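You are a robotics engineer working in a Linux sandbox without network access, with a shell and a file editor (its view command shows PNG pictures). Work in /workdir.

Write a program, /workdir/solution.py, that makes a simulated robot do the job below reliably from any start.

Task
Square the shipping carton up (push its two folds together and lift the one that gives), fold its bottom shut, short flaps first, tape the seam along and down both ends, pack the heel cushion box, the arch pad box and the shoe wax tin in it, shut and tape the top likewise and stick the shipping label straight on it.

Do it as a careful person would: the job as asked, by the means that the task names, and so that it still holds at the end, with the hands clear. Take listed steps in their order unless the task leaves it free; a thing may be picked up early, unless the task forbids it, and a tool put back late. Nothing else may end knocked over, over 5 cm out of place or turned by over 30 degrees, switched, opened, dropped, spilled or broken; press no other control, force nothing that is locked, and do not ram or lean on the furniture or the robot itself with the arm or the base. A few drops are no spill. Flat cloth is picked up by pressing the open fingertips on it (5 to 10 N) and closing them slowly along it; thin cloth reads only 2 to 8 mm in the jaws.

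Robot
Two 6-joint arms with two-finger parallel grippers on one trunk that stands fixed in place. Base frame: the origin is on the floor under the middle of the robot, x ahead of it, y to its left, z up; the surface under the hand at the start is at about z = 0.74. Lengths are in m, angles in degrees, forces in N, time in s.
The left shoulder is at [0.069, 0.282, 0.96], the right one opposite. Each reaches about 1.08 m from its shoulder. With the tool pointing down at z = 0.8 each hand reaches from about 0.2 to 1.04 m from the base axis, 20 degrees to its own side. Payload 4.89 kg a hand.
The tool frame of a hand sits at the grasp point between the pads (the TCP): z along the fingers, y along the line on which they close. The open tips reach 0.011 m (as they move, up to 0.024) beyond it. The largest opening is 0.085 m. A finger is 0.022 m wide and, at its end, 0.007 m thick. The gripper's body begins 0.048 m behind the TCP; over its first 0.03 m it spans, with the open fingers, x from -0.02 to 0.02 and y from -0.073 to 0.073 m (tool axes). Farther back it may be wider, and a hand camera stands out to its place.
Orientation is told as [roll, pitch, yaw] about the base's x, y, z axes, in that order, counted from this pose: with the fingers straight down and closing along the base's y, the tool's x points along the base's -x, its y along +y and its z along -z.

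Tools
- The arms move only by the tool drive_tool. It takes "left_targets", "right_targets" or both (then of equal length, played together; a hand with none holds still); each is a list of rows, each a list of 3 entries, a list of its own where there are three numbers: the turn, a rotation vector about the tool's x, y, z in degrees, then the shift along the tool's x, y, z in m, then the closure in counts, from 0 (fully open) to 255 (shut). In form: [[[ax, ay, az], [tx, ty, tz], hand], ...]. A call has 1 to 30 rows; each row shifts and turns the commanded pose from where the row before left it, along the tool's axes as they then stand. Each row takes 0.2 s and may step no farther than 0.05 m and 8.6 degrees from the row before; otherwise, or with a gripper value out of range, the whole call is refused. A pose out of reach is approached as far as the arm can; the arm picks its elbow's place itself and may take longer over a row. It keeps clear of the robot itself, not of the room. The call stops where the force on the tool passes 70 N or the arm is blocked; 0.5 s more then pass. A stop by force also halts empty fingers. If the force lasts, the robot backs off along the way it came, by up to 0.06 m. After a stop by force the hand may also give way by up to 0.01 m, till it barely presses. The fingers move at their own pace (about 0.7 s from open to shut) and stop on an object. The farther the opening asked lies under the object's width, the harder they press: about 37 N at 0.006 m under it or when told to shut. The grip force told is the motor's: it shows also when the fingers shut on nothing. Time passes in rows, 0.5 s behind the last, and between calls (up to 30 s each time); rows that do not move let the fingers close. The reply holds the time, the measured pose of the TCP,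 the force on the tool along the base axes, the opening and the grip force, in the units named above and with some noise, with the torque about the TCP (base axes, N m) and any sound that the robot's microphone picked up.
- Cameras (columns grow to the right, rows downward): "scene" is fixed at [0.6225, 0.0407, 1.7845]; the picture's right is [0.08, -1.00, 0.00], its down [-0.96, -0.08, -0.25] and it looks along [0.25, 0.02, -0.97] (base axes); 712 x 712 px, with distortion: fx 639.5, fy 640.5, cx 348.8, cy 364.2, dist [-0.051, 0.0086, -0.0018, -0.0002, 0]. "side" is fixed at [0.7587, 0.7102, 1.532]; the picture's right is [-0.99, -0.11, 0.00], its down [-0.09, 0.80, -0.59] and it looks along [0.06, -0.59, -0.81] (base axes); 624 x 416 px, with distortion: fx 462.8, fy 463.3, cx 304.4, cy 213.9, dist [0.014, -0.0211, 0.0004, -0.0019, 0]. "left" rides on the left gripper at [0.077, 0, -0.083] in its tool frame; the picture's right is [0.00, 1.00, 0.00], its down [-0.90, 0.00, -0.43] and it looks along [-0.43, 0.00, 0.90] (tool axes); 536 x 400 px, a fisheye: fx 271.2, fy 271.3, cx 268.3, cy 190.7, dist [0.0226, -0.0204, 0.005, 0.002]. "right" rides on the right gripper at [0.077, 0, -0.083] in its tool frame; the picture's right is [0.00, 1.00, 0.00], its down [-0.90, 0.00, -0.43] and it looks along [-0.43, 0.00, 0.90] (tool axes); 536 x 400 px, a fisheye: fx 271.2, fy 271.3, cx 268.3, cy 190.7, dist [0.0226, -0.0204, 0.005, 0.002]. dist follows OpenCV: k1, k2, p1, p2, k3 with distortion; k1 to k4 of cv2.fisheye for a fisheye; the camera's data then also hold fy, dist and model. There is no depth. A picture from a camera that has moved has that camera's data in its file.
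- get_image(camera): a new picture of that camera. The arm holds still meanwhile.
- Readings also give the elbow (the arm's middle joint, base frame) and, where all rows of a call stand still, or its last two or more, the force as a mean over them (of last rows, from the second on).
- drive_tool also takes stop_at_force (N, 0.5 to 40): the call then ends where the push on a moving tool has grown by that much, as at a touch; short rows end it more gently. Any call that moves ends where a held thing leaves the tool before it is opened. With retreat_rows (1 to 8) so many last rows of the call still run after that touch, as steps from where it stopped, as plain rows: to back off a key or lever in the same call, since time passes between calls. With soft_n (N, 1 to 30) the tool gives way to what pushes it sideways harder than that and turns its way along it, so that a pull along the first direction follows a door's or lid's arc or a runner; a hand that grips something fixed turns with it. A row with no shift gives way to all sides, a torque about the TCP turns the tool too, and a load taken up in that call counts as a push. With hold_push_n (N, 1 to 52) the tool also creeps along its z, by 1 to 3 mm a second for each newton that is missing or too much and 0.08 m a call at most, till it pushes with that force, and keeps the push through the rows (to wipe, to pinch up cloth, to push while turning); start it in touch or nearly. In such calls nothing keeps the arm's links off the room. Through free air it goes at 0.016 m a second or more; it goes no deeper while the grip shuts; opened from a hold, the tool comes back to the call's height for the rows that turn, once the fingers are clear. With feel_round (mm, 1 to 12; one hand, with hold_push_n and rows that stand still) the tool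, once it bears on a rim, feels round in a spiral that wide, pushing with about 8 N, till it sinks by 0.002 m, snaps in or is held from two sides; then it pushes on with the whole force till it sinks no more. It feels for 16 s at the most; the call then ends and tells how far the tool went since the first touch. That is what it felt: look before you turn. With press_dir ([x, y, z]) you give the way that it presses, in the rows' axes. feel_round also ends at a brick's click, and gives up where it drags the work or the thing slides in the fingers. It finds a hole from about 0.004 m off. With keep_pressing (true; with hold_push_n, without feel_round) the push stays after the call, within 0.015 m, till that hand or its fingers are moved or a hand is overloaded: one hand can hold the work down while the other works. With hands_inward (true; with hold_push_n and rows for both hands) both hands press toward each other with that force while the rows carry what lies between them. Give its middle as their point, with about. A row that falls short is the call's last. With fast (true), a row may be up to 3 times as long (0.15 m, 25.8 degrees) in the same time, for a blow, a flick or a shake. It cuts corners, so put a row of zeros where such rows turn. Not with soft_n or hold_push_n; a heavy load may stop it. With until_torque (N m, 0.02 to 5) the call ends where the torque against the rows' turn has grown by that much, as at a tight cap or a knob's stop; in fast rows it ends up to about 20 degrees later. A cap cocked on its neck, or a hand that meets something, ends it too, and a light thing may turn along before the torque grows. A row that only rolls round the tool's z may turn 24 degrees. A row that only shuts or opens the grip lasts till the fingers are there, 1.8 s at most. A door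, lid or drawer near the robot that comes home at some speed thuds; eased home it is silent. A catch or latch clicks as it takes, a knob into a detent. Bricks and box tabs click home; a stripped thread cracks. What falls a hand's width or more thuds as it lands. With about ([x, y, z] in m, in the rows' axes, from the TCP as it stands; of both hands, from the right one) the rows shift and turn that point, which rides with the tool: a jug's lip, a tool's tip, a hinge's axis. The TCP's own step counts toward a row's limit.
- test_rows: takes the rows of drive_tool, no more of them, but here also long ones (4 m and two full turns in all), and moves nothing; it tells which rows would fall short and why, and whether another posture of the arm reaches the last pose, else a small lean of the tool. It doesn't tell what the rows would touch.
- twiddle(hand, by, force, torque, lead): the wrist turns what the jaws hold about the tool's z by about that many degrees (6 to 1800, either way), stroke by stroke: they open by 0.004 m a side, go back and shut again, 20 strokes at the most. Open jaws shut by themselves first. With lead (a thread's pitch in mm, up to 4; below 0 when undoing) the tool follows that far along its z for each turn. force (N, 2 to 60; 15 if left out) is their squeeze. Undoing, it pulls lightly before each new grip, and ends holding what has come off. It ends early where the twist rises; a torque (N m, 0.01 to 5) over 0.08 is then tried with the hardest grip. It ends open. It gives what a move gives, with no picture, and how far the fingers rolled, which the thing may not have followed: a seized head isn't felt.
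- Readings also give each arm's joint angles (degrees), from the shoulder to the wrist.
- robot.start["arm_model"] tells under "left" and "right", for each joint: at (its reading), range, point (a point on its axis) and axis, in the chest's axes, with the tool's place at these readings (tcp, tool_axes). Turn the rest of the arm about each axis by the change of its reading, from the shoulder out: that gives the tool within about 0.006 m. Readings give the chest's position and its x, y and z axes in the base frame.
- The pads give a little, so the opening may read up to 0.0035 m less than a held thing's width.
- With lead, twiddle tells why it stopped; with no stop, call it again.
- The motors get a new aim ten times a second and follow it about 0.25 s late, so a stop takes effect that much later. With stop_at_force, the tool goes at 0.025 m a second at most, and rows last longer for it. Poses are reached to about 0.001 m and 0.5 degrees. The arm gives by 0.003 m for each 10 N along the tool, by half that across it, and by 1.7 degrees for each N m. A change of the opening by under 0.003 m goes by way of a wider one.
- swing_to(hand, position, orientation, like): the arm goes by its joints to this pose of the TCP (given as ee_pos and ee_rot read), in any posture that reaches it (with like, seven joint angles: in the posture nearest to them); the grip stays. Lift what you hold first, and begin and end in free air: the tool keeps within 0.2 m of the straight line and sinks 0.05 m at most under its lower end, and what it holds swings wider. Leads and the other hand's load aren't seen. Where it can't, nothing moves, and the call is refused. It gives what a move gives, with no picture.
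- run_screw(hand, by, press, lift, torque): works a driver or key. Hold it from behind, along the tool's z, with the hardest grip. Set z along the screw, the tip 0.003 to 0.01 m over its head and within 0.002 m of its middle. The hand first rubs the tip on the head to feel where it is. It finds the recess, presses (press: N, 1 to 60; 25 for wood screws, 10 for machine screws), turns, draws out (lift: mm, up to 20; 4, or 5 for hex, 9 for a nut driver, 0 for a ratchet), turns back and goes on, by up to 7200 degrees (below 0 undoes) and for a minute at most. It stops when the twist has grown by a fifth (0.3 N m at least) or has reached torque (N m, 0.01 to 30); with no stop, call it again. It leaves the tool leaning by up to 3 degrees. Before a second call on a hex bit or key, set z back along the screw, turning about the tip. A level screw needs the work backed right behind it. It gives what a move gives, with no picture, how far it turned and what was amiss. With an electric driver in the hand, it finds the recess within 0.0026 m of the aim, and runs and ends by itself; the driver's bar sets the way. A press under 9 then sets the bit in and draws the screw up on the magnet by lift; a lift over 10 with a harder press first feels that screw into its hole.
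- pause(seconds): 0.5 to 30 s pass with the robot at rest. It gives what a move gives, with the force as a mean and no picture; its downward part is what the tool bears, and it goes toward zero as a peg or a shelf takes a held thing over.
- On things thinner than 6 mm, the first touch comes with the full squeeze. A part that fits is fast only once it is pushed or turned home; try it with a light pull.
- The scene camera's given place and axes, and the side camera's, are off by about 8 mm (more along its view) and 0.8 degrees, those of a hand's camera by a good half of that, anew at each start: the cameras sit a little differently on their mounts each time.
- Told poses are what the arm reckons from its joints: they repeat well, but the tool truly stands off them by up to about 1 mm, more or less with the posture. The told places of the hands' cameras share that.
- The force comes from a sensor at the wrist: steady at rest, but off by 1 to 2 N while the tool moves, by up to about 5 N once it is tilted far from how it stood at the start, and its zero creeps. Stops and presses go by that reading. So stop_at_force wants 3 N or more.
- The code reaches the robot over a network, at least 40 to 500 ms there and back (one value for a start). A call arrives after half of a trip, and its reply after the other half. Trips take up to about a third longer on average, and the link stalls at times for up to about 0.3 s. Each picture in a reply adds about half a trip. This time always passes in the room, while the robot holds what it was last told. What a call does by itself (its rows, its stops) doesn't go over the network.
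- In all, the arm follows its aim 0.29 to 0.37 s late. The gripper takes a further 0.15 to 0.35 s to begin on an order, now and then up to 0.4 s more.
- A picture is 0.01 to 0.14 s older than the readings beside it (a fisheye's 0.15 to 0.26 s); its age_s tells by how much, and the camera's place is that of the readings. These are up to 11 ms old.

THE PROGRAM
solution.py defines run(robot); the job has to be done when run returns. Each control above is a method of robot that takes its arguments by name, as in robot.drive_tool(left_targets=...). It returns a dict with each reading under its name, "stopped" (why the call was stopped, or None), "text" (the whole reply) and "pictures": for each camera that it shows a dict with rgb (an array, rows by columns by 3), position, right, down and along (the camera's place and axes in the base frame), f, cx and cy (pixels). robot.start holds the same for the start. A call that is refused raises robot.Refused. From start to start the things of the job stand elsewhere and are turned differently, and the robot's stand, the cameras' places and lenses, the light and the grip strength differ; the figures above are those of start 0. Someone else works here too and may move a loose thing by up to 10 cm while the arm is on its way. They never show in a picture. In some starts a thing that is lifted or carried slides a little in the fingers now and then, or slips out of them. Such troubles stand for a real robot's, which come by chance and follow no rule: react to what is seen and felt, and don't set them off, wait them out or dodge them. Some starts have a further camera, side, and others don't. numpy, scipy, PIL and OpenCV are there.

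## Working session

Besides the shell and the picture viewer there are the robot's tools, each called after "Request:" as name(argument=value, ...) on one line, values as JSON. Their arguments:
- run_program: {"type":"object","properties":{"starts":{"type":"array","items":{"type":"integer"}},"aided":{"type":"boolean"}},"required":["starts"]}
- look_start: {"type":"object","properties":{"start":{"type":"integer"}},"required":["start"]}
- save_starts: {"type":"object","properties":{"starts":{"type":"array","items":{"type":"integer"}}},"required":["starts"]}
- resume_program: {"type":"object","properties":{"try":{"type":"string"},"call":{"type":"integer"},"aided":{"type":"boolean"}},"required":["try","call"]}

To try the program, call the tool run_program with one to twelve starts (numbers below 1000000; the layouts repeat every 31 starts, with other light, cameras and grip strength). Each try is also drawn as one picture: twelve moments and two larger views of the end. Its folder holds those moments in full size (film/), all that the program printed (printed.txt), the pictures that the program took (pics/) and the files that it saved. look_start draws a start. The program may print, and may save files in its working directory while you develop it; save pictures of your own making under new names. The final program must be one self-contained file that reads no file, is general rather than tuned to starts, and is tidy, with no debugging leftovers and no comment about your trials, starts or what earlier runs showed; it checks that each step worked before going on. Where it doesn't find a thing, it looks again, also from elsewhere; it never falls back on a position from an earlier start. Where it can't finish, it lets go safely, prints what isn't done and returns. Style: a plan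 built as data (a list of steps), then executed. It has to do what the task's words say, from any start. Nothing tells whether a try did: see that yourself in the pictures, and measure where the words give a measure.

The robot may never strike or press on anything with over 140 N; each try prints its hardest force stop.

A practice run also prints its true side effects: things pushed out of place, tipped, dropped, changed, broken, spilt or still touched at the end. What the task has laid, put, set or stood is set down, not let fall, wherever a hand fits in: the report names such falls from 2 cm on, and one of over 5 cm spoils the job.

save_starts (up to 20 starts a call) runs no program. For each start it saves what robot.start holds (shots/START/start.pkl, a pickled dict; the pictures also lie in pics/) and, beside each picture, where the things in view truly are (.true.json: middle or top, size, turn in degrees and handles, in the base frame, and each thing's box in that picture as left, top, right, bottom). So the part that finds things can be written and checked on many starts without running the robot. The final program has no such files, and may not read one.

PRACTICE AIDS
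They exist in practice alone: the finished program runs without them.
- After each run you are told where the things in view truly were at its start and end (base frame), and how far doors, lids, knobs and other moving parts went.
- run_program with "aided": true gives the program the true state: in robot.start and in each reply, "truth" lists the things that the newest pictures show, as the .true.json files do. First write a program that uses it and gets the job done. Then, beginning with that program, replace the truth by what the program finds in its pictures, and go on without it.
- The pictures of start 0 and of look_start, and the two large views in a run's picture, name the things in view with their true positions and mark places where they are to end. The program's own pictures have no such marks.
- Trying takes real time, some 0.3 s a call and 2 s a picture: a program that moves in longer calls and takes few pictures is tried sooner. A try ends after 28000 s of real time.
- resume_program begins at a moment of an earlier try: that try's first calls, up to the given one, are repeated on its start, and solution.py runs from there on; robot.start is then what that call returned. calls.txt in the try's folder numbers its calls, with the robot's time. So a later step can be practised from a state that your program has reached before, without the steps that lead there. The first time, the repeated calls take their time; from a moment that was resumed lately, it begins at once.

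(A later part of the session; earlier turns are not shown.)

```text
truly, at the end (base frame, m): shipping carton middle [0.794, 0.112, 0.792], turned -39.0 degrees; heel cushion box middle [0.728, 0.085, 0.765], turned 52.0 degrees; shipping carton inside top [0.736, 0.04, 0.748], turned -39.0 degrees; arch pad box middle [0.781, 0.034, 0.762], turned 51.0 degrees; shoe wax tin middle [0.675, 0.019, 0.76], turned 75.0 degrees; shipping label middle [0.718, 0.007, 0.845], turned -129.0 degrees; label feeder middle [0.74, -0.32, 0.777], turned -99.0 degrees; order board middle [0.848, 0.419, 0.744], turned 70.0 degrees; shipping carton left top flap middle [0.688, 0.081, 0.839], turned to 89.9 degrees (shut 90.0, open 0.0); shipping carton left wall middle [0.651, 0.109, 0.792], turned to 87.9 degrees (shut 90.0, open 0.0); red tape gun middle [0.899, -0.332, 0.769], turned 85.0 degrees; shipping carton front top flap middle [0.765, 0.076, 0.843], turned to 90.1 degrees (shut 90.0, open 0.0)
truly, parts that move: shipping carton back bottom flap turns from 90 (shut) to 0 (open) degrees: 0 at the start, 0 to 90.3 on the way, 90 at the end; shipping carton right bottom flap turns from 90 (shut) to 0 (open) degrees: -0 at the start, -0 to 126.3 on the way, 89.7 at the end; shipping carton back wall turns from 90 (shut) to 0 (open) degrees: 178 at the start, 48.4 to 178 on the way, 92.1 at the end; shipping carton front bottom flap turns from 90 (shut) to 0 (open) degrees: 0 at the start, 0 to 90.3 on the way, 90 at the end; shipping carton right wall turns from 90 (shut) to 0 (open) degrees: 2 at the start, 2 to 131.6 on the way, 87.9 at the end; shipping carton left bottom flap turns from 90 (shut) to 0 (open) degrees: 0 at the start, 0 to 115.4 on the way, 89.7 at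 the end; shipping carton left wall turns from 90 (shut) to 0 (open) degrees: 2 at the start, 2 to 131.6 on the way, 87.9 at the end; shipping carton left top flap turns from 90 (shut) to 0 (open) degrees: 0 at the start, 0 to 114 on the way, 89.9 at the end
The carton is packed, taped and labelled.

start 196: the program ran to its end; ended at 828 s after 383 calls; force stops 0; side effects: none; picture: runs/054_start196/film.png
truly, at the start (base frame, m): shipping carton middle [0.754, 0.045, 0.742], turned -87.0 degrees; heel cushion box middle [0.808, 0.389, 0.767], turned -167.0 degrees; shipping carton inside top [0.71, 0.043, 0.833], turned -87.0 degrees; arch pad box middle [0.826, 0.311, 0.764], turned -167.0 degrees; shoe wax tin middle [0.843, 0.234, 0.761], turned -167.0 degrees; shipping label middle [0.724, -0.427, 0.815], turned -95.0 degrees; shipping carton back bottom flap middle [0.667, -0.14, 0.752], turned to 0.0 degrees (shut 90.0, open 0.0); shipping carton back wall middle [0.763, -0.135, 0.752], turned to 178.0 degrees (shut 90.0, open 0.0); label feeder middle [0.738, -0.428, 0.777], turned -95.0 degrees; shipping carton back top flap middle [0.859, -0.13, 0.752], turned to 0.0 degrees (shut 90.0, open 0.0); red tape gun middle [0.892, -0.462, 0.769], turned 92.0 degrees; shipping carton front bottom flap middle [0.658, 0.04, 0.742], turned to 0.0 degrees (shut 90.0, open 0.0); shipping carton left bottom flap middle [0.661, 0.06, 0.749], turned to 0.0 degrees (shut 90.0, open 0.0); shipping carton left wall middle [0.753, 0.065, 0.749], turned to 2.0 degrees (shut 90.0, open 0.0); shipping carton front top flap middle [0.851, 0.049, 0.742], turned to 0.0 degrees (shut 90.0, open 0.0); shipping carton left top flap middle [0.846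, 0.069, 0.749], turned to 0.0 degrees (shut 90.0, open 0.0)
truly, at the end (base frame, m): shipping carton middle [0.794, 0.034, 0.792], turned -40.0 degrees; heel cushion box middle [0.728, 0.009, 0.765], turned -129.0 degrees; shipping carton inside top [0.735, -0.037, 0.748], turned -40.0 degrees; arch pad box middle [0.778, -0.043, 0.762], turned -130.0 degrees; shoe wax tin middle [0.673, -0.058, 0.76], turned -162.0 degrees; shipping label middle [0.716, -0.071, 0.845], turned -129.0 degrees; label feeder middle [0.738, -0.428, 0.777], turned -95.0 degrees; order board middle [0.825, 0.313, 0.744], turned -167.0 degrees; red tape gun middle [0.892, -0.465, 0.769], turned 91.0 degrees; shipping carton back wall middle [0.68, -0.11, 0.792], turned to 91.2 degrees (shut 90.0, open 0.0); shipping carton back top flap middle [0.709, -0.075, 0.843], turned to 90.1 degrees (shut 90.0, open 0.0); shipping carton right top flap middle [0.787, -0.081, 0.839], turned to 89.9 degrees (shut 90.0, open 0.0)
truly, parts that move: shipping carton back bottom flap turns from 90 (shut) to 0 (open) degrees: 0 at the start, 0 to 90.3 on the way, 90 at the end; shipping carton back wall turns from 90 (shut) to 0 (open) degrees: 178 at the start, 48.2 to 178 on the way, 91.2 at the end; shipping carton back top flap turns from 90 (shut) to 0 (open) degrees: 0 at the start, -1.5 to 90.3 on the way, 90.1 at the end; shipping carton front bottom flap turns from 90 (shut) to 0 (open) degrees: 0 at the start, 0 to 90.3 on the way, 90 at the end; shipping carton left bottom flap turns from 90 (shut) to 0 (open) degrees: 0 at the start, 0 to 115.7 on the way, 89.7 at the end; shipping carton left wall turns from 90 (shut) to 0 (open) degrees: 2 at the start, 2 to 131.8 on the way, 88.8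 at the end; shipping carton front top flap turns from 90 (shut) to 0 (open) degrees: 0 at the start, -1.1 to 90.3 on the way, 90.1 at the end; shipping carton left top flap turns from 90 (shut) to 0 (open) degrees: 0 at the start, 0 to 114.2 on the way, 89.9 at the end
The carton is packed, taped and labelled.

start 199: the program ran to its end; ended at 943 s after 429 calls; force stops 0; side effects: none; picture: runs/054_start199/film.png
truly, at the start (base frame, m): shipping carton middle [0.83, 0.001, 0.742], turned -89.0 degrees; heel cushion box middle [0.897, 0.321, 0.767], turned 122.0 degrees; shipping carton inside top [0.785, 0.0, 0.833], turned -89.0 degrees; arch pad box middle [0.829, 0.278, 0.764], turned 122.0 degrees; shoe wax tin middle [0.762, 0.236, 0.761], turned 122.0 degrees; shipping label middle [0.688, -0.384, 0.815], turned -71.0 degrees; shipping carton back bottom flap middle [0.738, -0.181, 0.752], turned to 0.0 degrees (shut 90.0, open 0.0); label feeder middle [0.701, -0.379, 0.777], turned -71.0 degrees; shipping carton back wall middle [0.834, -0.179, 0.752], turned to 178.0 degrees (shut 90.0, open 0.0); shipping carton right wall middle [0.835, -0.199, 0.745], turned to 2.0 degrees (shut 90.0, open 0.0); shipping carton front bottom flap middle [0.734, -0.001, 0.742], turned to 0.0 degrees (shut 90.0, open 0.0); shipping carton left bottom flap middle [0.737, 0.019, 0.749], turned to 0.0 degrees (shut 90.0, open 0.0); shipping carton left wall middle [0.829, 0.021, 0.749], turned to 2.0 degrees (shut 90.0, open 0.0); shipping carton back top flap middle [0.93, -0.176, 0.752], turned to 0.0 degrees (shut 90.0, open 0.0)
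truly, at the end (base frame, m): shipping carton middle [0.792, 0.001, 0.792], turned -40.0 degrees; heel cushion box middle [0.727, -0.025, 0.765], turned 51.0 degrees; shipping carton inside top [0.734, -0.069, 0.748], turned -40.0 degrees; arch pad box middle [0.778, -0.077, 0.762], turned 50.0 degrees; shoe wax tin middle [0.672, -0.091, 0.76], turned 132.0 degrees; shipping label middle [0.712, -0.104, 0.845], turned -130.0 degrees; label feeder middle [0.701, -0.379, 0.777], turned -71.0 degrees; shipping carton back top flap middle [0.708, -0.108, 0.843], turned to 90.0 degrees (shut 90.0, open 0.0); shipping carton back wall middle [0.679, -0.143, 0.792], turned to 91.5 degrees (shut 90.0, open 0.0); red tape gun middle [0.886, -0.466, 0.769], turned 93.0 degrees; order board middle [0.831, 0.279, 0.744], turned 122.0 degrees; shipping carton right top flap middle [0.786, -0.114, 0.839], turned to 89.9 degrees (shut 90.0, open 0.0); shipping carton right wall middle [0.822, -0.142, 0.792], turned to 88.5 degrees (shut 90.0, open 0.0)
truly, parts that move: shipping carton back bottom flap turns from 90 (shut) to 0 (open) degrees: 0 at the start, 0 to 90.3 on the way, 90 at the end; shipping carton back wall turns from 90 (shut) to 0 (open) degrees: 178 at the start, 48.4 to 178 on the way, 91.5 at the end; shipping carton right wall turns from 90 (shut) to 0 (open) degrees: 2 at the start, 2 to 131.6 on the way, 88.5 at the end; shipping carton front bottom flap turns from 90 (shut) to 0 (open) degrees: 0 at the start, 0 to 90.3 on the way, 90 at the end; shipping carton left bottom flap turns from 90 (shut) to 0 (open) degrees: 0 at the start, 0 to 112.8 on the way, 89.7 at the end; shipping carton left wall turns from 90 (shut) to 0 (open) degrees: 2 at the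 start, 2 to 131.6 on the way, 88.5 at the end; shipping carton back top flap turns from 90 (shut) to 0 (open) degrees: 0 at the start, -1.7 to 90.3 on the way, 90 at the end; shipping carton left top flap turns from 90 (shut) to 0 (open) degrees: 0 at the start, 0 to 112.6 on the way, 89.9 at the end
Trouble while trying to stand it top up: the carton did not go along.
Trouble while trying to pack the shoe wax tin: the shoe wax tin is not in the fingers.
The carton is packed, taped and labelled.

start 202: the program ran to its end; ended at 804 s after 413 calls; force stops 0; side effects: none; picture: runs/054_start202/film.png
truly, at the start (base frame, m): shipping carton middle [0.753, -0.009, 0.742], turned -63.0 degrees; heel cushion box middle [0.836, 0.24, 0.767], turned -36.0 degrees; shipping carton inside top [0.713, -0.029, 0.833], turned -63.0 degrees; arch pad box middle [0.883, 0.305, 0.764], turned -36.0 degrees; shoe wax tin middle [0.93, 0.368, 0.761], turned -36.0 degrees; shipping label middle [0.678, -0.394, 0.815], turned -74.0 degrees; label feeder middle [0.692, -0.39, 0.777], turned -74.0 degrees; shipping carton back bottom flap middle [0.748, -0.213, 0.752], turned to 0.0 degrees (shut 90.0, open 0.0); shipping carton right bottom flap middle [0.76, -0.229, 0.745], turned to -0.0 degrees (shut 90.0, open 0.0); order board middle [0.882, 0.303, 0.744], turned -36.0 degrees; shipping carton back wall middle [0.834, -0.17, 0.752], turned to 178.0 degrees (shut 90.0, open 0.0); shipping carton right wall middle [0.843, -0.188, 0.745], turned to 2.0 degrees (shut 90.0, open 0.0); red tape gun middle [0.871, -0.423, 0.769], turned 85.0 degrees; shipping carton front bottom flap middle [0.667, -0.053, 0.742], turned to 0.0 degrees (shut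 90.0, open 0.0); shipping carton left top flap middle [0.826, 0.051, 0.749], turned to 0.0 degrees (shut 90.0, open 0.0); shipping carton left bottom flap middle [0.661, -0.033, 0.749], turned to 0.0 degrees (shut 90.0, open 0.0)
truly, at the end (base frame, m): shipping carton middle [0.794, 0.034, 0.792], turned -38.0 degrees; heel cushion box middle [0.73, 0.006, 0.765], turned 52.0 degrees; shipping carton inside top [0.736, -0.037, 0.748], turned -38.0 degrees; arch pad box middle [0.781, -0.043, 0.762], turned 51.0 degrees; shoe wax tin middle [0.676, -0.061, 0.76], turned -61.0 degrees; shipping label middle [0.717, -0.071, 0.845], turned -128.0 degrees; label feeder middle [0.692, -0.39, 0.777], turned -74.0 degrees; red tape gun middle [0.866, -0.421, 0.769], turned 83.0 degrees; shipping carton back wall middle [0.683, -0.112, 0.792], turned to 91.6 degrees (shut 90.0, open 0.0); shipping carton back top flap middle [0.711, -0.077, 0.843], turned to 90.1 degrees (shut 90.0, open 0.0); order board middle [0.882, 0.303, 0.744], turned -36.0 degrees; shipping carton right top flap middle [0.789, -0.081, 0.839], turned to 89.9 degrees (shut 90.0, open 0.0)
truly, parts that move: shipping carton back bottom flap turns from 90 (shut) to 0 (open) degrees: 0 at the start, -0.5 to 90.3 on the way, 90 at the end; shipping carton right bottom flap turns from 90 (shut) to 0 (open) degrees: -0 at the start, -0 to 119.8 on the way, 89.7 at the end; shipping carton back wall turns from 90 (shut) to 0 (open) degrees: 178 at the start, 50 to 178 on the way, 91.6 at the end; shipping carton right wall turns from 90 (shut) to 0 (open) degrees: 2 at the start, 2 to 130 on the way, 88.4 at the end; shipping carton front bottom flap turns from 90 (shut) to 0 (open) degrees: 0 at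 the start, -0.6 to 90.3 on the way, 90 at the end; shipping carton left top flap turns from 90 (shut) to 0 (open) degrees: 0 at the start, 0 to 114 on the way, 89.9 at the end; shipping carton left bottom flap turns from 90 (shut) to 0 (open) degrees: 0 at the start, 0 to 116.6 on the way, 89.7 at the end; shipping carton left wall turns from 90 (shut) to 0 (open) degrees: 2 at the start, 2 to 130 on the way, 88.4 at the end
Trouble while trying to tape the bottom: a move was stopped in row 8 (right hand): the held thing left the tool.
The carton is packed, taped and labelled.

start 205: the program ran to its end; ended at 862 s after 427 calls; force stops 0; side effects: none; picture: runs/054_start205/film.png
truly, at the start (base frame, m): shipping carton middle [0.828, 0.108, 0.742], turned -74.0 degrees; heel cushion box middle [0.725, 0.427, 0.767], turned 178.0 degrees; shipping carton inside top [0.785, 0.096, 0.833], turned -74.0 degrees; arch pad box middle [0.722, 0.347, 0.764], turned 178.0 degrees; shoe wax tin middle [0.719, 0.268, 0.761], turned 178.0 degrees; shipping label middle [0.689, -0.277, 0.815], turned -63.0 degrees; order board middle [0.722, 0.349, 0.744], turned 178.0 degrees; label feeder middle [0.702, -0.27, 0.777], turned -63.0 degrees; shipping carton back bottom flap middle [0.784, -0.091, 0.752], turned to 0.0 degrees (shut 90.0, open 0.0); shipping carton right bottom flap middle [0.793, -0.109, 0.745], turned to -0.0 degrees (shut 90.0, open 0.0); shipping carton front bottom flap middle [0.735, 0.082, 0.742], turned to 0.0 degrees (shut 90.0, open 0.0); shipping carton left bottom flap middle [0.734, 0.103, 0.749], turned to 0.0 degrees (shut 90.0, open 0.0)
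truly, at the end (base frame, m): shipping carton middle [0.79, 0.097, 0.792], turned -39.0 degrees; heel cushion box middle [0.725, 0.069, 0.765], turned -128.0 degrees; shipping carton inside top [0.733, 0.025, 0.748], turned -39.0 degrees; arch pad box middle [0.775, 0.018, 0.762], turned -129.0 degrees; shoe wax tin middle [0.672, 0.003, 0.76], turned -177.0 degrees; shipping label middle [0.711, -0.008, 0.845], turned -128.0 degrees; label feeder middle [0.702, -0.27, 0.777], turned -63.0 degrees; order board middle [0.722, 0.349, 0.744], turned 178.0 degrees; red tape gun middle [0.878, -0.343, 0.769], turned 86.0 degrees; shipping carton left top flap middle [0.683, 0.066, 0.839], turned to 89.9 degrees (shut 90.0, open 0.0); shipping carton left wall middle [0.647, 0.093, 0.792], turned to 88.7 degrees (shut 90.0, open 0.0)
truly, parts that move: shipping carton back bottom flap turns from 90 (shut) to 0 (open) degrees: 0 at the start, 0 to 90.3 on the way, 90 at the end; shipping carton right bottom flap turns from 90 (shut) to 0 (open) degrees: -0 at the start, -0 to 121.2 on the way, 89.7 at the end; shipping carton front bottom flap turns from 90 (shut) to 0 (open) degrees: 0 at the start, 0 to 90.3 on the way, 90 at the end; shipping carton left bottom flap turns from 90 (shut) to 0 (open) degrees: 0 at the start, 0 to 118.9 on the way, 89.7 at the end; shipping carton left wall turns from 90 (shut) to 0 (open) degrees: 2 at the start, 2 to 131.4 on the way, 88.7 at the end; shipping carton left top flap turns from 90 (shut) to 0 (open) degrees: 0 at the start, 0 to 114.7 on the way, 89.9 at the end; shipping carton front top flap turns from 90 (shut) to 0 (open) degrees: 0 at the start, -1.3 to 90.3 on the way, 90.1 at the end; shipping carton back wall turns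 from 90 (shut) to 0 (open) degrees: 178 at the start, 48.6 to 178 on the way, 91.3 at the end
Trouble while trying to make room at the folds of the carton: the carton did not slide along.
Trouble while trying to make room at the folds of the carton: the carton did not slide along.
The carton is packed, taped and labelled.

start 208: the program ran to its end; ended at 745 s after 387 calls; force stops 0; side effects: none; picture: runs/054_start208/film.png
truly, at the start (base frame, m): heel cushion box middle [0.84, 0.464, 0.767], turned 63.0 degrees; shipping carton inside top [0.798, 0.159, 0.833], turned -117.0 degrees; arch pad box middle [0.768, 0.5, 0.764], turned 63.0 degrees; shoe wax tin middle [0.698, 0.536, 0.761], turned 63.0 degrees; shipping label middle [0.689, -0.253, 0.815], turned -112.0 degrees; shipping carton right bottom flap middle [0.666, 0.001, 0.745], turned to -0.0 degrees (shut 90.0, open 0.0); shipping carton back bottom flap middle [0.672, 0.021, 0.752], turned to 0.0 degrees (shut 90.0, open 0.0); label feeder middle [0.702, -0.258, 0.777], turned -112.0 degrees; shipping carton right wall middle [0.749, -0.04, 0.745], turned to 2.0 degrees (shut 90.0, open 0.0); shipping carton back wall middle [0.758, -0.022, 0.752], turned to 178.0 degrees (shut 90.0, open 0.0); order board middle [0.77, 0.499, 0.744], turned 63.0 degrees; shipping carton right top flap middle [0.832, -0.082, 0.745], turned to -0.0 degrees (shut 90.0, open 0.0); shipping carton back top flap middle [0.844, -0.065, 0.752], turned to 0.0 degrees (shut 90.0, open 0.0)
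truly, at the end (base frame, m): shipping carton middle [0.796, 0.111, 0.792], turned -41.0 degrees; heel cushion box middle [0.729, 0.087, 0.765], turned 50.0 degrees; shipping carton inside top [0.736, 0.041, 0.748], turned -41.0 degrees; arch pad box middle [0.778, 0.034, 0.762], turned 50.0 degrees; shoe wax tin middle [0.672, 0.023, 0.76], turned 67.0 degrees; shipping label middle [0.715, 0.009, 0.845], turned -131.0 degrees; label feeder middle [0.702, -0.258, 0.777], turned -112.0 degrees; order board middle [0.77, 0.499, 0.744], turned 63.0 degrees; shipping carton left top flap middle [0.688, 0.084, 0.839], turned to 89.9 degrees (shut 90.0, open 0.0); shipping carton left wall middle [0.652, 0.113, 0.792], turned to 88.9 degrees (shut 90.0, open 0.0); red tape gun middle [0.898, -0.302, 0.769], turned 92.0 degrees; shipping carton front top flap middle [0.766, 0.076, 0.843], turned to 90.1 degrees (shut 90.0, open 0.0)
truly, parts that move: shipping carton right bottom flap turns from 90 (shut) to 0 (open) degrees: -0 at the start, -0 to 122.8 on the way, 89.7 at the end; shipping carton back bottom flap turns from 90 (shut) to 0 (open) degrees: 0 at the start, 0 to 90.3 on the way, 90 at the end; shipping carton right wall turns from 90 (shut) to 0 (open) degrees: 2 at the start, 2 to 131.3 on the way, 88.9 at the end; shipping carton back wall turns from 90 (shut) to 0 (open) degrees: 178 at the start, 48.7 to 178 on the way, 91.1 at the end; shipping carton right top flap turns from 90 (shut) to 0 (open) degrees: -0 at the start, -0 to 113.2 on the way, 89.9 at the end; shipping carton back top flap turns from 90 (shut) to 0 (open) degrees: 0 at the start, -1.2 to 90.3 on the way, 90.1 at the end; shipping carton left bottom flap turns from 90 (shut) to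 0 (open) degrees: 0 at the start, 0 to 116 on the way, 89.7 at the end; shipping carton front bottom flap turns from 90 (shut) to 0 (open) degrees: 0 at the start, 0 to 90.3 on the way, 90 at the end
The carton is packed, taped and labelled.

start 211: the program ran to its end; ended at 756 s after 370 calls; force stops 0; side effects: none; picture: runs/054_start211/film.png
truly, at the start (base frame, m): heel cushion box middle [0.913, 0.448, 0.767], turned 166.0 degrees; shipping carton inside top [0.743, 0.07, 0.833], turned -90.0 degrees; arch pad box middle [0.894, 0.37, 0.764], turned 166.0 degrees; shoe wax tin middle [0.874, 0.294, 0.761], turned 166.0 degrees; shipping label middle [0.709, -0.34, 0.815], turned -90.0 degrees; shipping carton back bottom flap middle [0.692, -0.11, 0.752], turned to 0.0 degrees (shut 90.0, open 0.0); shipping carton right bottom flap middle [0.696, -0.13, 0.745], turned to -0.0 degrees (shut 90.0, open 0.0); shipping carton back wall middle [0.788, -0.11, 0.752], turned to 178.0 degrees (shut 90.0, open 0.0); shipping carton right wall middle [0.788, -0.13, 0.745], turned to 2.0 degrees (shut 90.0, open 0.0); label feeder middle [0.723, -0.34, 0.777], turned -90.0 degrees; shipping carton front bottom flap middle [0.692, 0.07, 0.742], turned to 0.0 degrees (shut 90.0, open 0.0); shipping carton left bottom flap middle [0.696, 0.09, 0.749], turned to 0.0 degrees (shut 90.0, open 0.0); shipping carton left wall middle [0.788, 0.09, 0.749], turned to 2.0 degrees (shut 90.0, open 0.0); shipping carton back top flap middle [0.884, -0.11, 0.752], turned to 0.0 degrees (shut 90.0, open 0.0); shipping carton right top flap middle [0.88, -0.13, 0.745], turned to -0.0 degrees (shut 90.0, open 0.0)
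truly, at the end (base frame, m): shipping carton middle [0.794, 0.112, 0.792], turned -40.0 degrees; heel cushion box middle [0.727, 0.086, 0.765], turned -129.0 degrees; shipping carton inside top [0.735, 0.042, 0.748], turned -40.0 degrees; arch pad box middle [0.776, 0.035, 0.762], turned -130.0 degrees; shoe wax tin middle [0.673, 0.022, 0.76], turned 170.0 degrees; shipping label middle [0.716, 0.009, 0.845], turned -130.0 degrees; label feeder middle [0.723, -0.34, 0.777], turned -90.0 degrees; red tape gun middle [0.891, -0.404, 0.769], turned 89.0 degrees; shipping carton left top flap middle [0.687, 0.084, 0.839], turned to 89.9 degrees (shut 90.0, open 0.0); shipping carton left wall middle [0.651, 0.112, 0.792], turned to 88.6 degrees (shut 90.0, open 0.0); order board middle [0.894, 0.372, 0.744], turned 166.0 degrees; shipping carton front top flap middle [0.765, 0.077, 0.843], turned to 90.1 degrees (shut 90.0, open 0.0)
truly, parts that move: shipping carton back bottom flap turns from 90 (shut) to 0 (open) degrees: 0 at the start, 0 to 90.3 on the way, 90 at the end; shipping carton right bottom flap turns from 90 (shut) to 0 (open) degrees: -0 at the start, -0 to 122.8 on the way, 89.7 at the end; shipping carton back wall turns from 90 (shut) to 0 (open) degrees: 178 at the start, 49.1 to 178 on the way, 91.4 at the end; shipping carton right wall turns from 90 (shut) to 0 (open) degrees: 2 at the start, 2 to 130.9 on the way, 88.6 at the end; shipping carton front bottom flap turns from 90 (shut) to 0 (open) degrees: 0 at the start, 0 to 90.3 on the way, 90 at the end; shipping carton left bottom flap turns from 90 (shut) to 0 (open) degrees: 0 at the start, 0 to 116.4 on the way, 89.7 at the end; shipping carton left wall turns from 90 (shut) to 0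 (open) degrees: 2 at the start, 2 to 130.9 on the way, 88.6 at the end; shipping carton back top flap turns from 90 (shut) to 0 (open) degrees: 0 at the start, -0.1 to 90.3 on the way, 90 at the end
The carton is packed, taped and labelled.

start 214: the program ran to its end; ended at 804 s after 386 calls; force stops 0; side effects: none; picture: runs/054_start214/film.png
truly, at the start (base frame, m): shipping carton middle [0.821, 0.209, 0.742], turned -92.0 degrees; heel cushion box middle [0.7, 0.561, 0.767], turned -154.0 degrees; shipping carton inside top [0.776, 0.211, 0.833], turned -92.0 degrees; arch pad box middle [0.736, 0.489, 0.764], turned -154.0 degrees; shoe wax tin middle [0.77, 0.419, 0.761], turned -154.0 degrees; shipping label middle [0.677, -0.138, 0.815], turned -100.0 degrees; order board middle [0.735, 0.491, 0.744], turned -154.0 degrees; label feeder middle [0.69, -0.141, 0.777], turned -100.0 degrees; shipping carton back bottom flap middle [0.719, 0.032, 0.752], turned to 0.0 degrees (shut 90.0, open 0.0); shipping carton right bottom flap middle [0.722, 0.012, 0.745], turned to -0.0 degrees (shut 90.0, open 0.0); shipping carton back wall middle [0.815, 0.029, 0.752], turned to 178.0 degrees (shut 90.0, open 0.0); shipping carton right wall middle [0.815, 0.009, 0.745], turned to 2.0 degrees (shut 90.0, open 0.0); shipping carton left bottom flap middle [0.729, 0.232, 0.749], turned to 0.0 degrees (shut 90.0, open 0.0); shipping carton front bottom flap middle [0.725, 0.212, 0.742], turned to 0.0 degrees (shut 90.0, open 0.0)
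truly, at the end (base frame, m): shipping carton middle [0.792, 0.212, 0.792], turned -40.0 degrees; heel cushion box middle [0.727, 0.188, 0.765], turned -130.0 degrees; shipping carton inside top [0.733, 0.141, 0.748], turned -40.0 degrees; arch pad box middle [0.775, 0.134, 0.762], turned -130.0 degrees; shoe wax tin middle [0.671, 0.121, 0.76], turned -150.0 degrees; shipping label middle [0.714, 0.109, 0.845], turned -130.0 degrees; shipping carton left top flap middle [0.685, 0.182, 0.839], turned to 89.9 degrees (shut 90.0, open 0.0); shipping carton left wall middle [0.649, 0.211, 0.792], turned to 88.3 degrees (shut 90.0, open 0.0); order board middle [0.735, 0.491, 0.744], turned -154.0 degrees; shipping carton front top flap middle [0.763, 0.176, 0.843], turned to 90.1 degrees (shut 90.0, open 0.0); shipping carton back top flap middle [0.708, 0.102, 0.843], turned to 90.1 degrees (shut 90.0, open 0.0); shipping carton left bottom flap middle [0.685, 0.182, 0.745], turned to 89.7 degrees (shut 90.0, open 0.0); label feeder middle [0.69, -0.141, 0.777], turned -100.0 degrees; shipping carton right top flap middle [0.785, 0.096, 0.839], turned to 89.9 degrees (shut 90.0, open 0.0); shipping carton front bottom flap middle [0.763, 0.176, 0.742], turned to 90.0 degrees (shut 90.0, open 0.0); red tape gun middle [0.895, -0.266, 0.769], turned 94.0 degrees
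truly, parts that move: shipping carton back bottom flap turns from 90 (shut) to 0 (open) degrees: 0 at the start, 0 to 90.3 on the way, 90 at the end; shipping carton right bottom flap turns from 90 (shut) to 0 (open) degrees: -0 at the start, -0 to 124.2 on the way, 89.7 at the end; shipping carton back wall turns from 90 (shut) to 0 (open) degrees: 178 at the start, 48.3 to 178 on the way, 91.7 at the end; shipping carton right wall turns from 90 (shut) to 0 (open) degrees: 2 at the start, 2 to 131.7 on the way, 88.3 at the end; shipping carton left bottom flap turns from 90 (shut) to 0 (open) degrees: 0 at the start, 0 to 114.5 on the way, 89.7 at the end; shipping carton front bottom flap turns from 90 (shut) to 0 (open) degrees: 0 at the start, 0 to 90.3 on the way, 90 at the end; shipping carton left wall turns from 90 (shut) to 0 (open) degrees: 2 at the start, 2 to 131.7 on the way, 88.3 at the end; shipping carton left top flap turns from 90 (shut) to 0 (open) degrees: 0 at the start, 0 to 113.9 on the way, 89.9 at the end
The carton is packed, taped and labelled.

start 217: the program ran to its end; ended at 836 s after 385 calls; force stops 0; side effects: none; picture: runs/054_start217/film.png
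truly, at the start (base frame, m): shipping carton middle [0.845, 0.09, 0.742], turned -107.0 degrees; heel cushion box middle [0.872, 0.438, 0.767], turned 136.0 degrees; shipping carton inside top [0.803, 0.103, 0.833], turned -107.0 degrees; arch pad box middle [0.817, 0.381, 0.764], turned 136.0 degrees; shoe wax tin middle [0.762, 0.323, 0.761], turned 136.0 degrees; shipping label middle [0.717, -0.301, 0.815], turned -104.0 degrees; order board middle [0.818, 0.382, 0.744], turned 136.0 degrees; shipping carton left bottom flap middle [0.763, 0.136, 0.749], turned to 0.0 degrees (shut 90.0, open 0.0); shipping carton right bottom flap middle [0.698, -0.074, 0.745], turned to -0.0 degrees (shut 90.0, open 0.0); shipping carton back bottom flap middle [0.7, -0.053, 0.752], turned to 0.0 degrees (shut 90.0, open 0.0); label feeder middle [0.731, -0.304, 0.777], turned -104.0 degrees; shipping carton front bottom flap middle [0.754, 0.118, 0.742], turned to 0.0 degrees (shut 90.0, open 0.0); shipping carton back wall middle [0.792, -0.082, 0.752], turned to 178.0 degrees (shut 90.0, open 0.0); shipping carton left wall middle [0.851, 0.109, 0.749], turned to 2.0 degrees (shut 90.0, open 0.0)
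truly, at the end (base frame, m): shipping carton middle [0.795, 0.099, 0.792], turned -39.0 degrees; heel cushion box middle [0.728, 0.074, 0.765], turned 52.0 degrees; shipping carton inside top [0.737, 0.028, 0.748], turned -39.0 degrees; arch pad box middle [0.779, 0.021, 0.762], turned 52.0 degrees; shoe wax tin middle [0.676, 0.006, 0.76], turned 143.0 degrees; shipping label middle [0.717, -0.004, 0.845], turned -129.0 degrees; label feeder middle [0.731, -0.304, 0.777], turned -104.0 degrees; order board middle [0.818, 0.382, 0.744], turned 136.0 degrees; red tape gun middle [0.881, -0.336, 0.769], turned 88.0 degrees; shipping carton left top flap middle [0.688, 0.068, 0.839], turned to 89.8 degrees (shut 90.0, open 0.0); shipping carton left wall middle [0.652, 0.096, 0.792], turned to 88.8 degrees (shut 90.0, open 0.0)
truly, parts that move: shipping carton left bottom flap turns from 90 (shut) to 0 (open) degrees: 0 at the start, 0 to 117.5 on the way, 89.7 at the end; shipping carton right bottom flap turns from 90 (shut) to 0 (open) degrees: -0 at the start, -0 to 121.2 on the way, 89.7 at the end; shipping carton back bottom flap turns from 90 (shut) to 0 (open) degrees: 0 at the start, 0 to 90.3 on the way, 90 at the end; shipping carton front bottom flap turns from 90 (shut) to 0 (open) degrees: 0 at the start, 0 to 90.3 on the way, 90 at the end; shipping carton back wall turns from 90 (shut) to 0 (open) degrees: 178 at the start, 48.5 to 178 on the way, 91.2 at the end; shipping carton left wall turns from 90 (shut) to 0 (open) degrees: 2 at the start, 2 to 131.5 on the way, 88.8 at the end; shipping carton left top flap turns from 90 (shut) to 0 (open) degrees: 0 at the start, 0 to 114.4 on the way, 89.8 at the end; shipping carton front top flap turns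 from 90 (shut) to 0 (open) degrees: 0 at the start, -1 to 90.3 on the way, 90.1 at the end
The carton is packed, taped and labelled.
```

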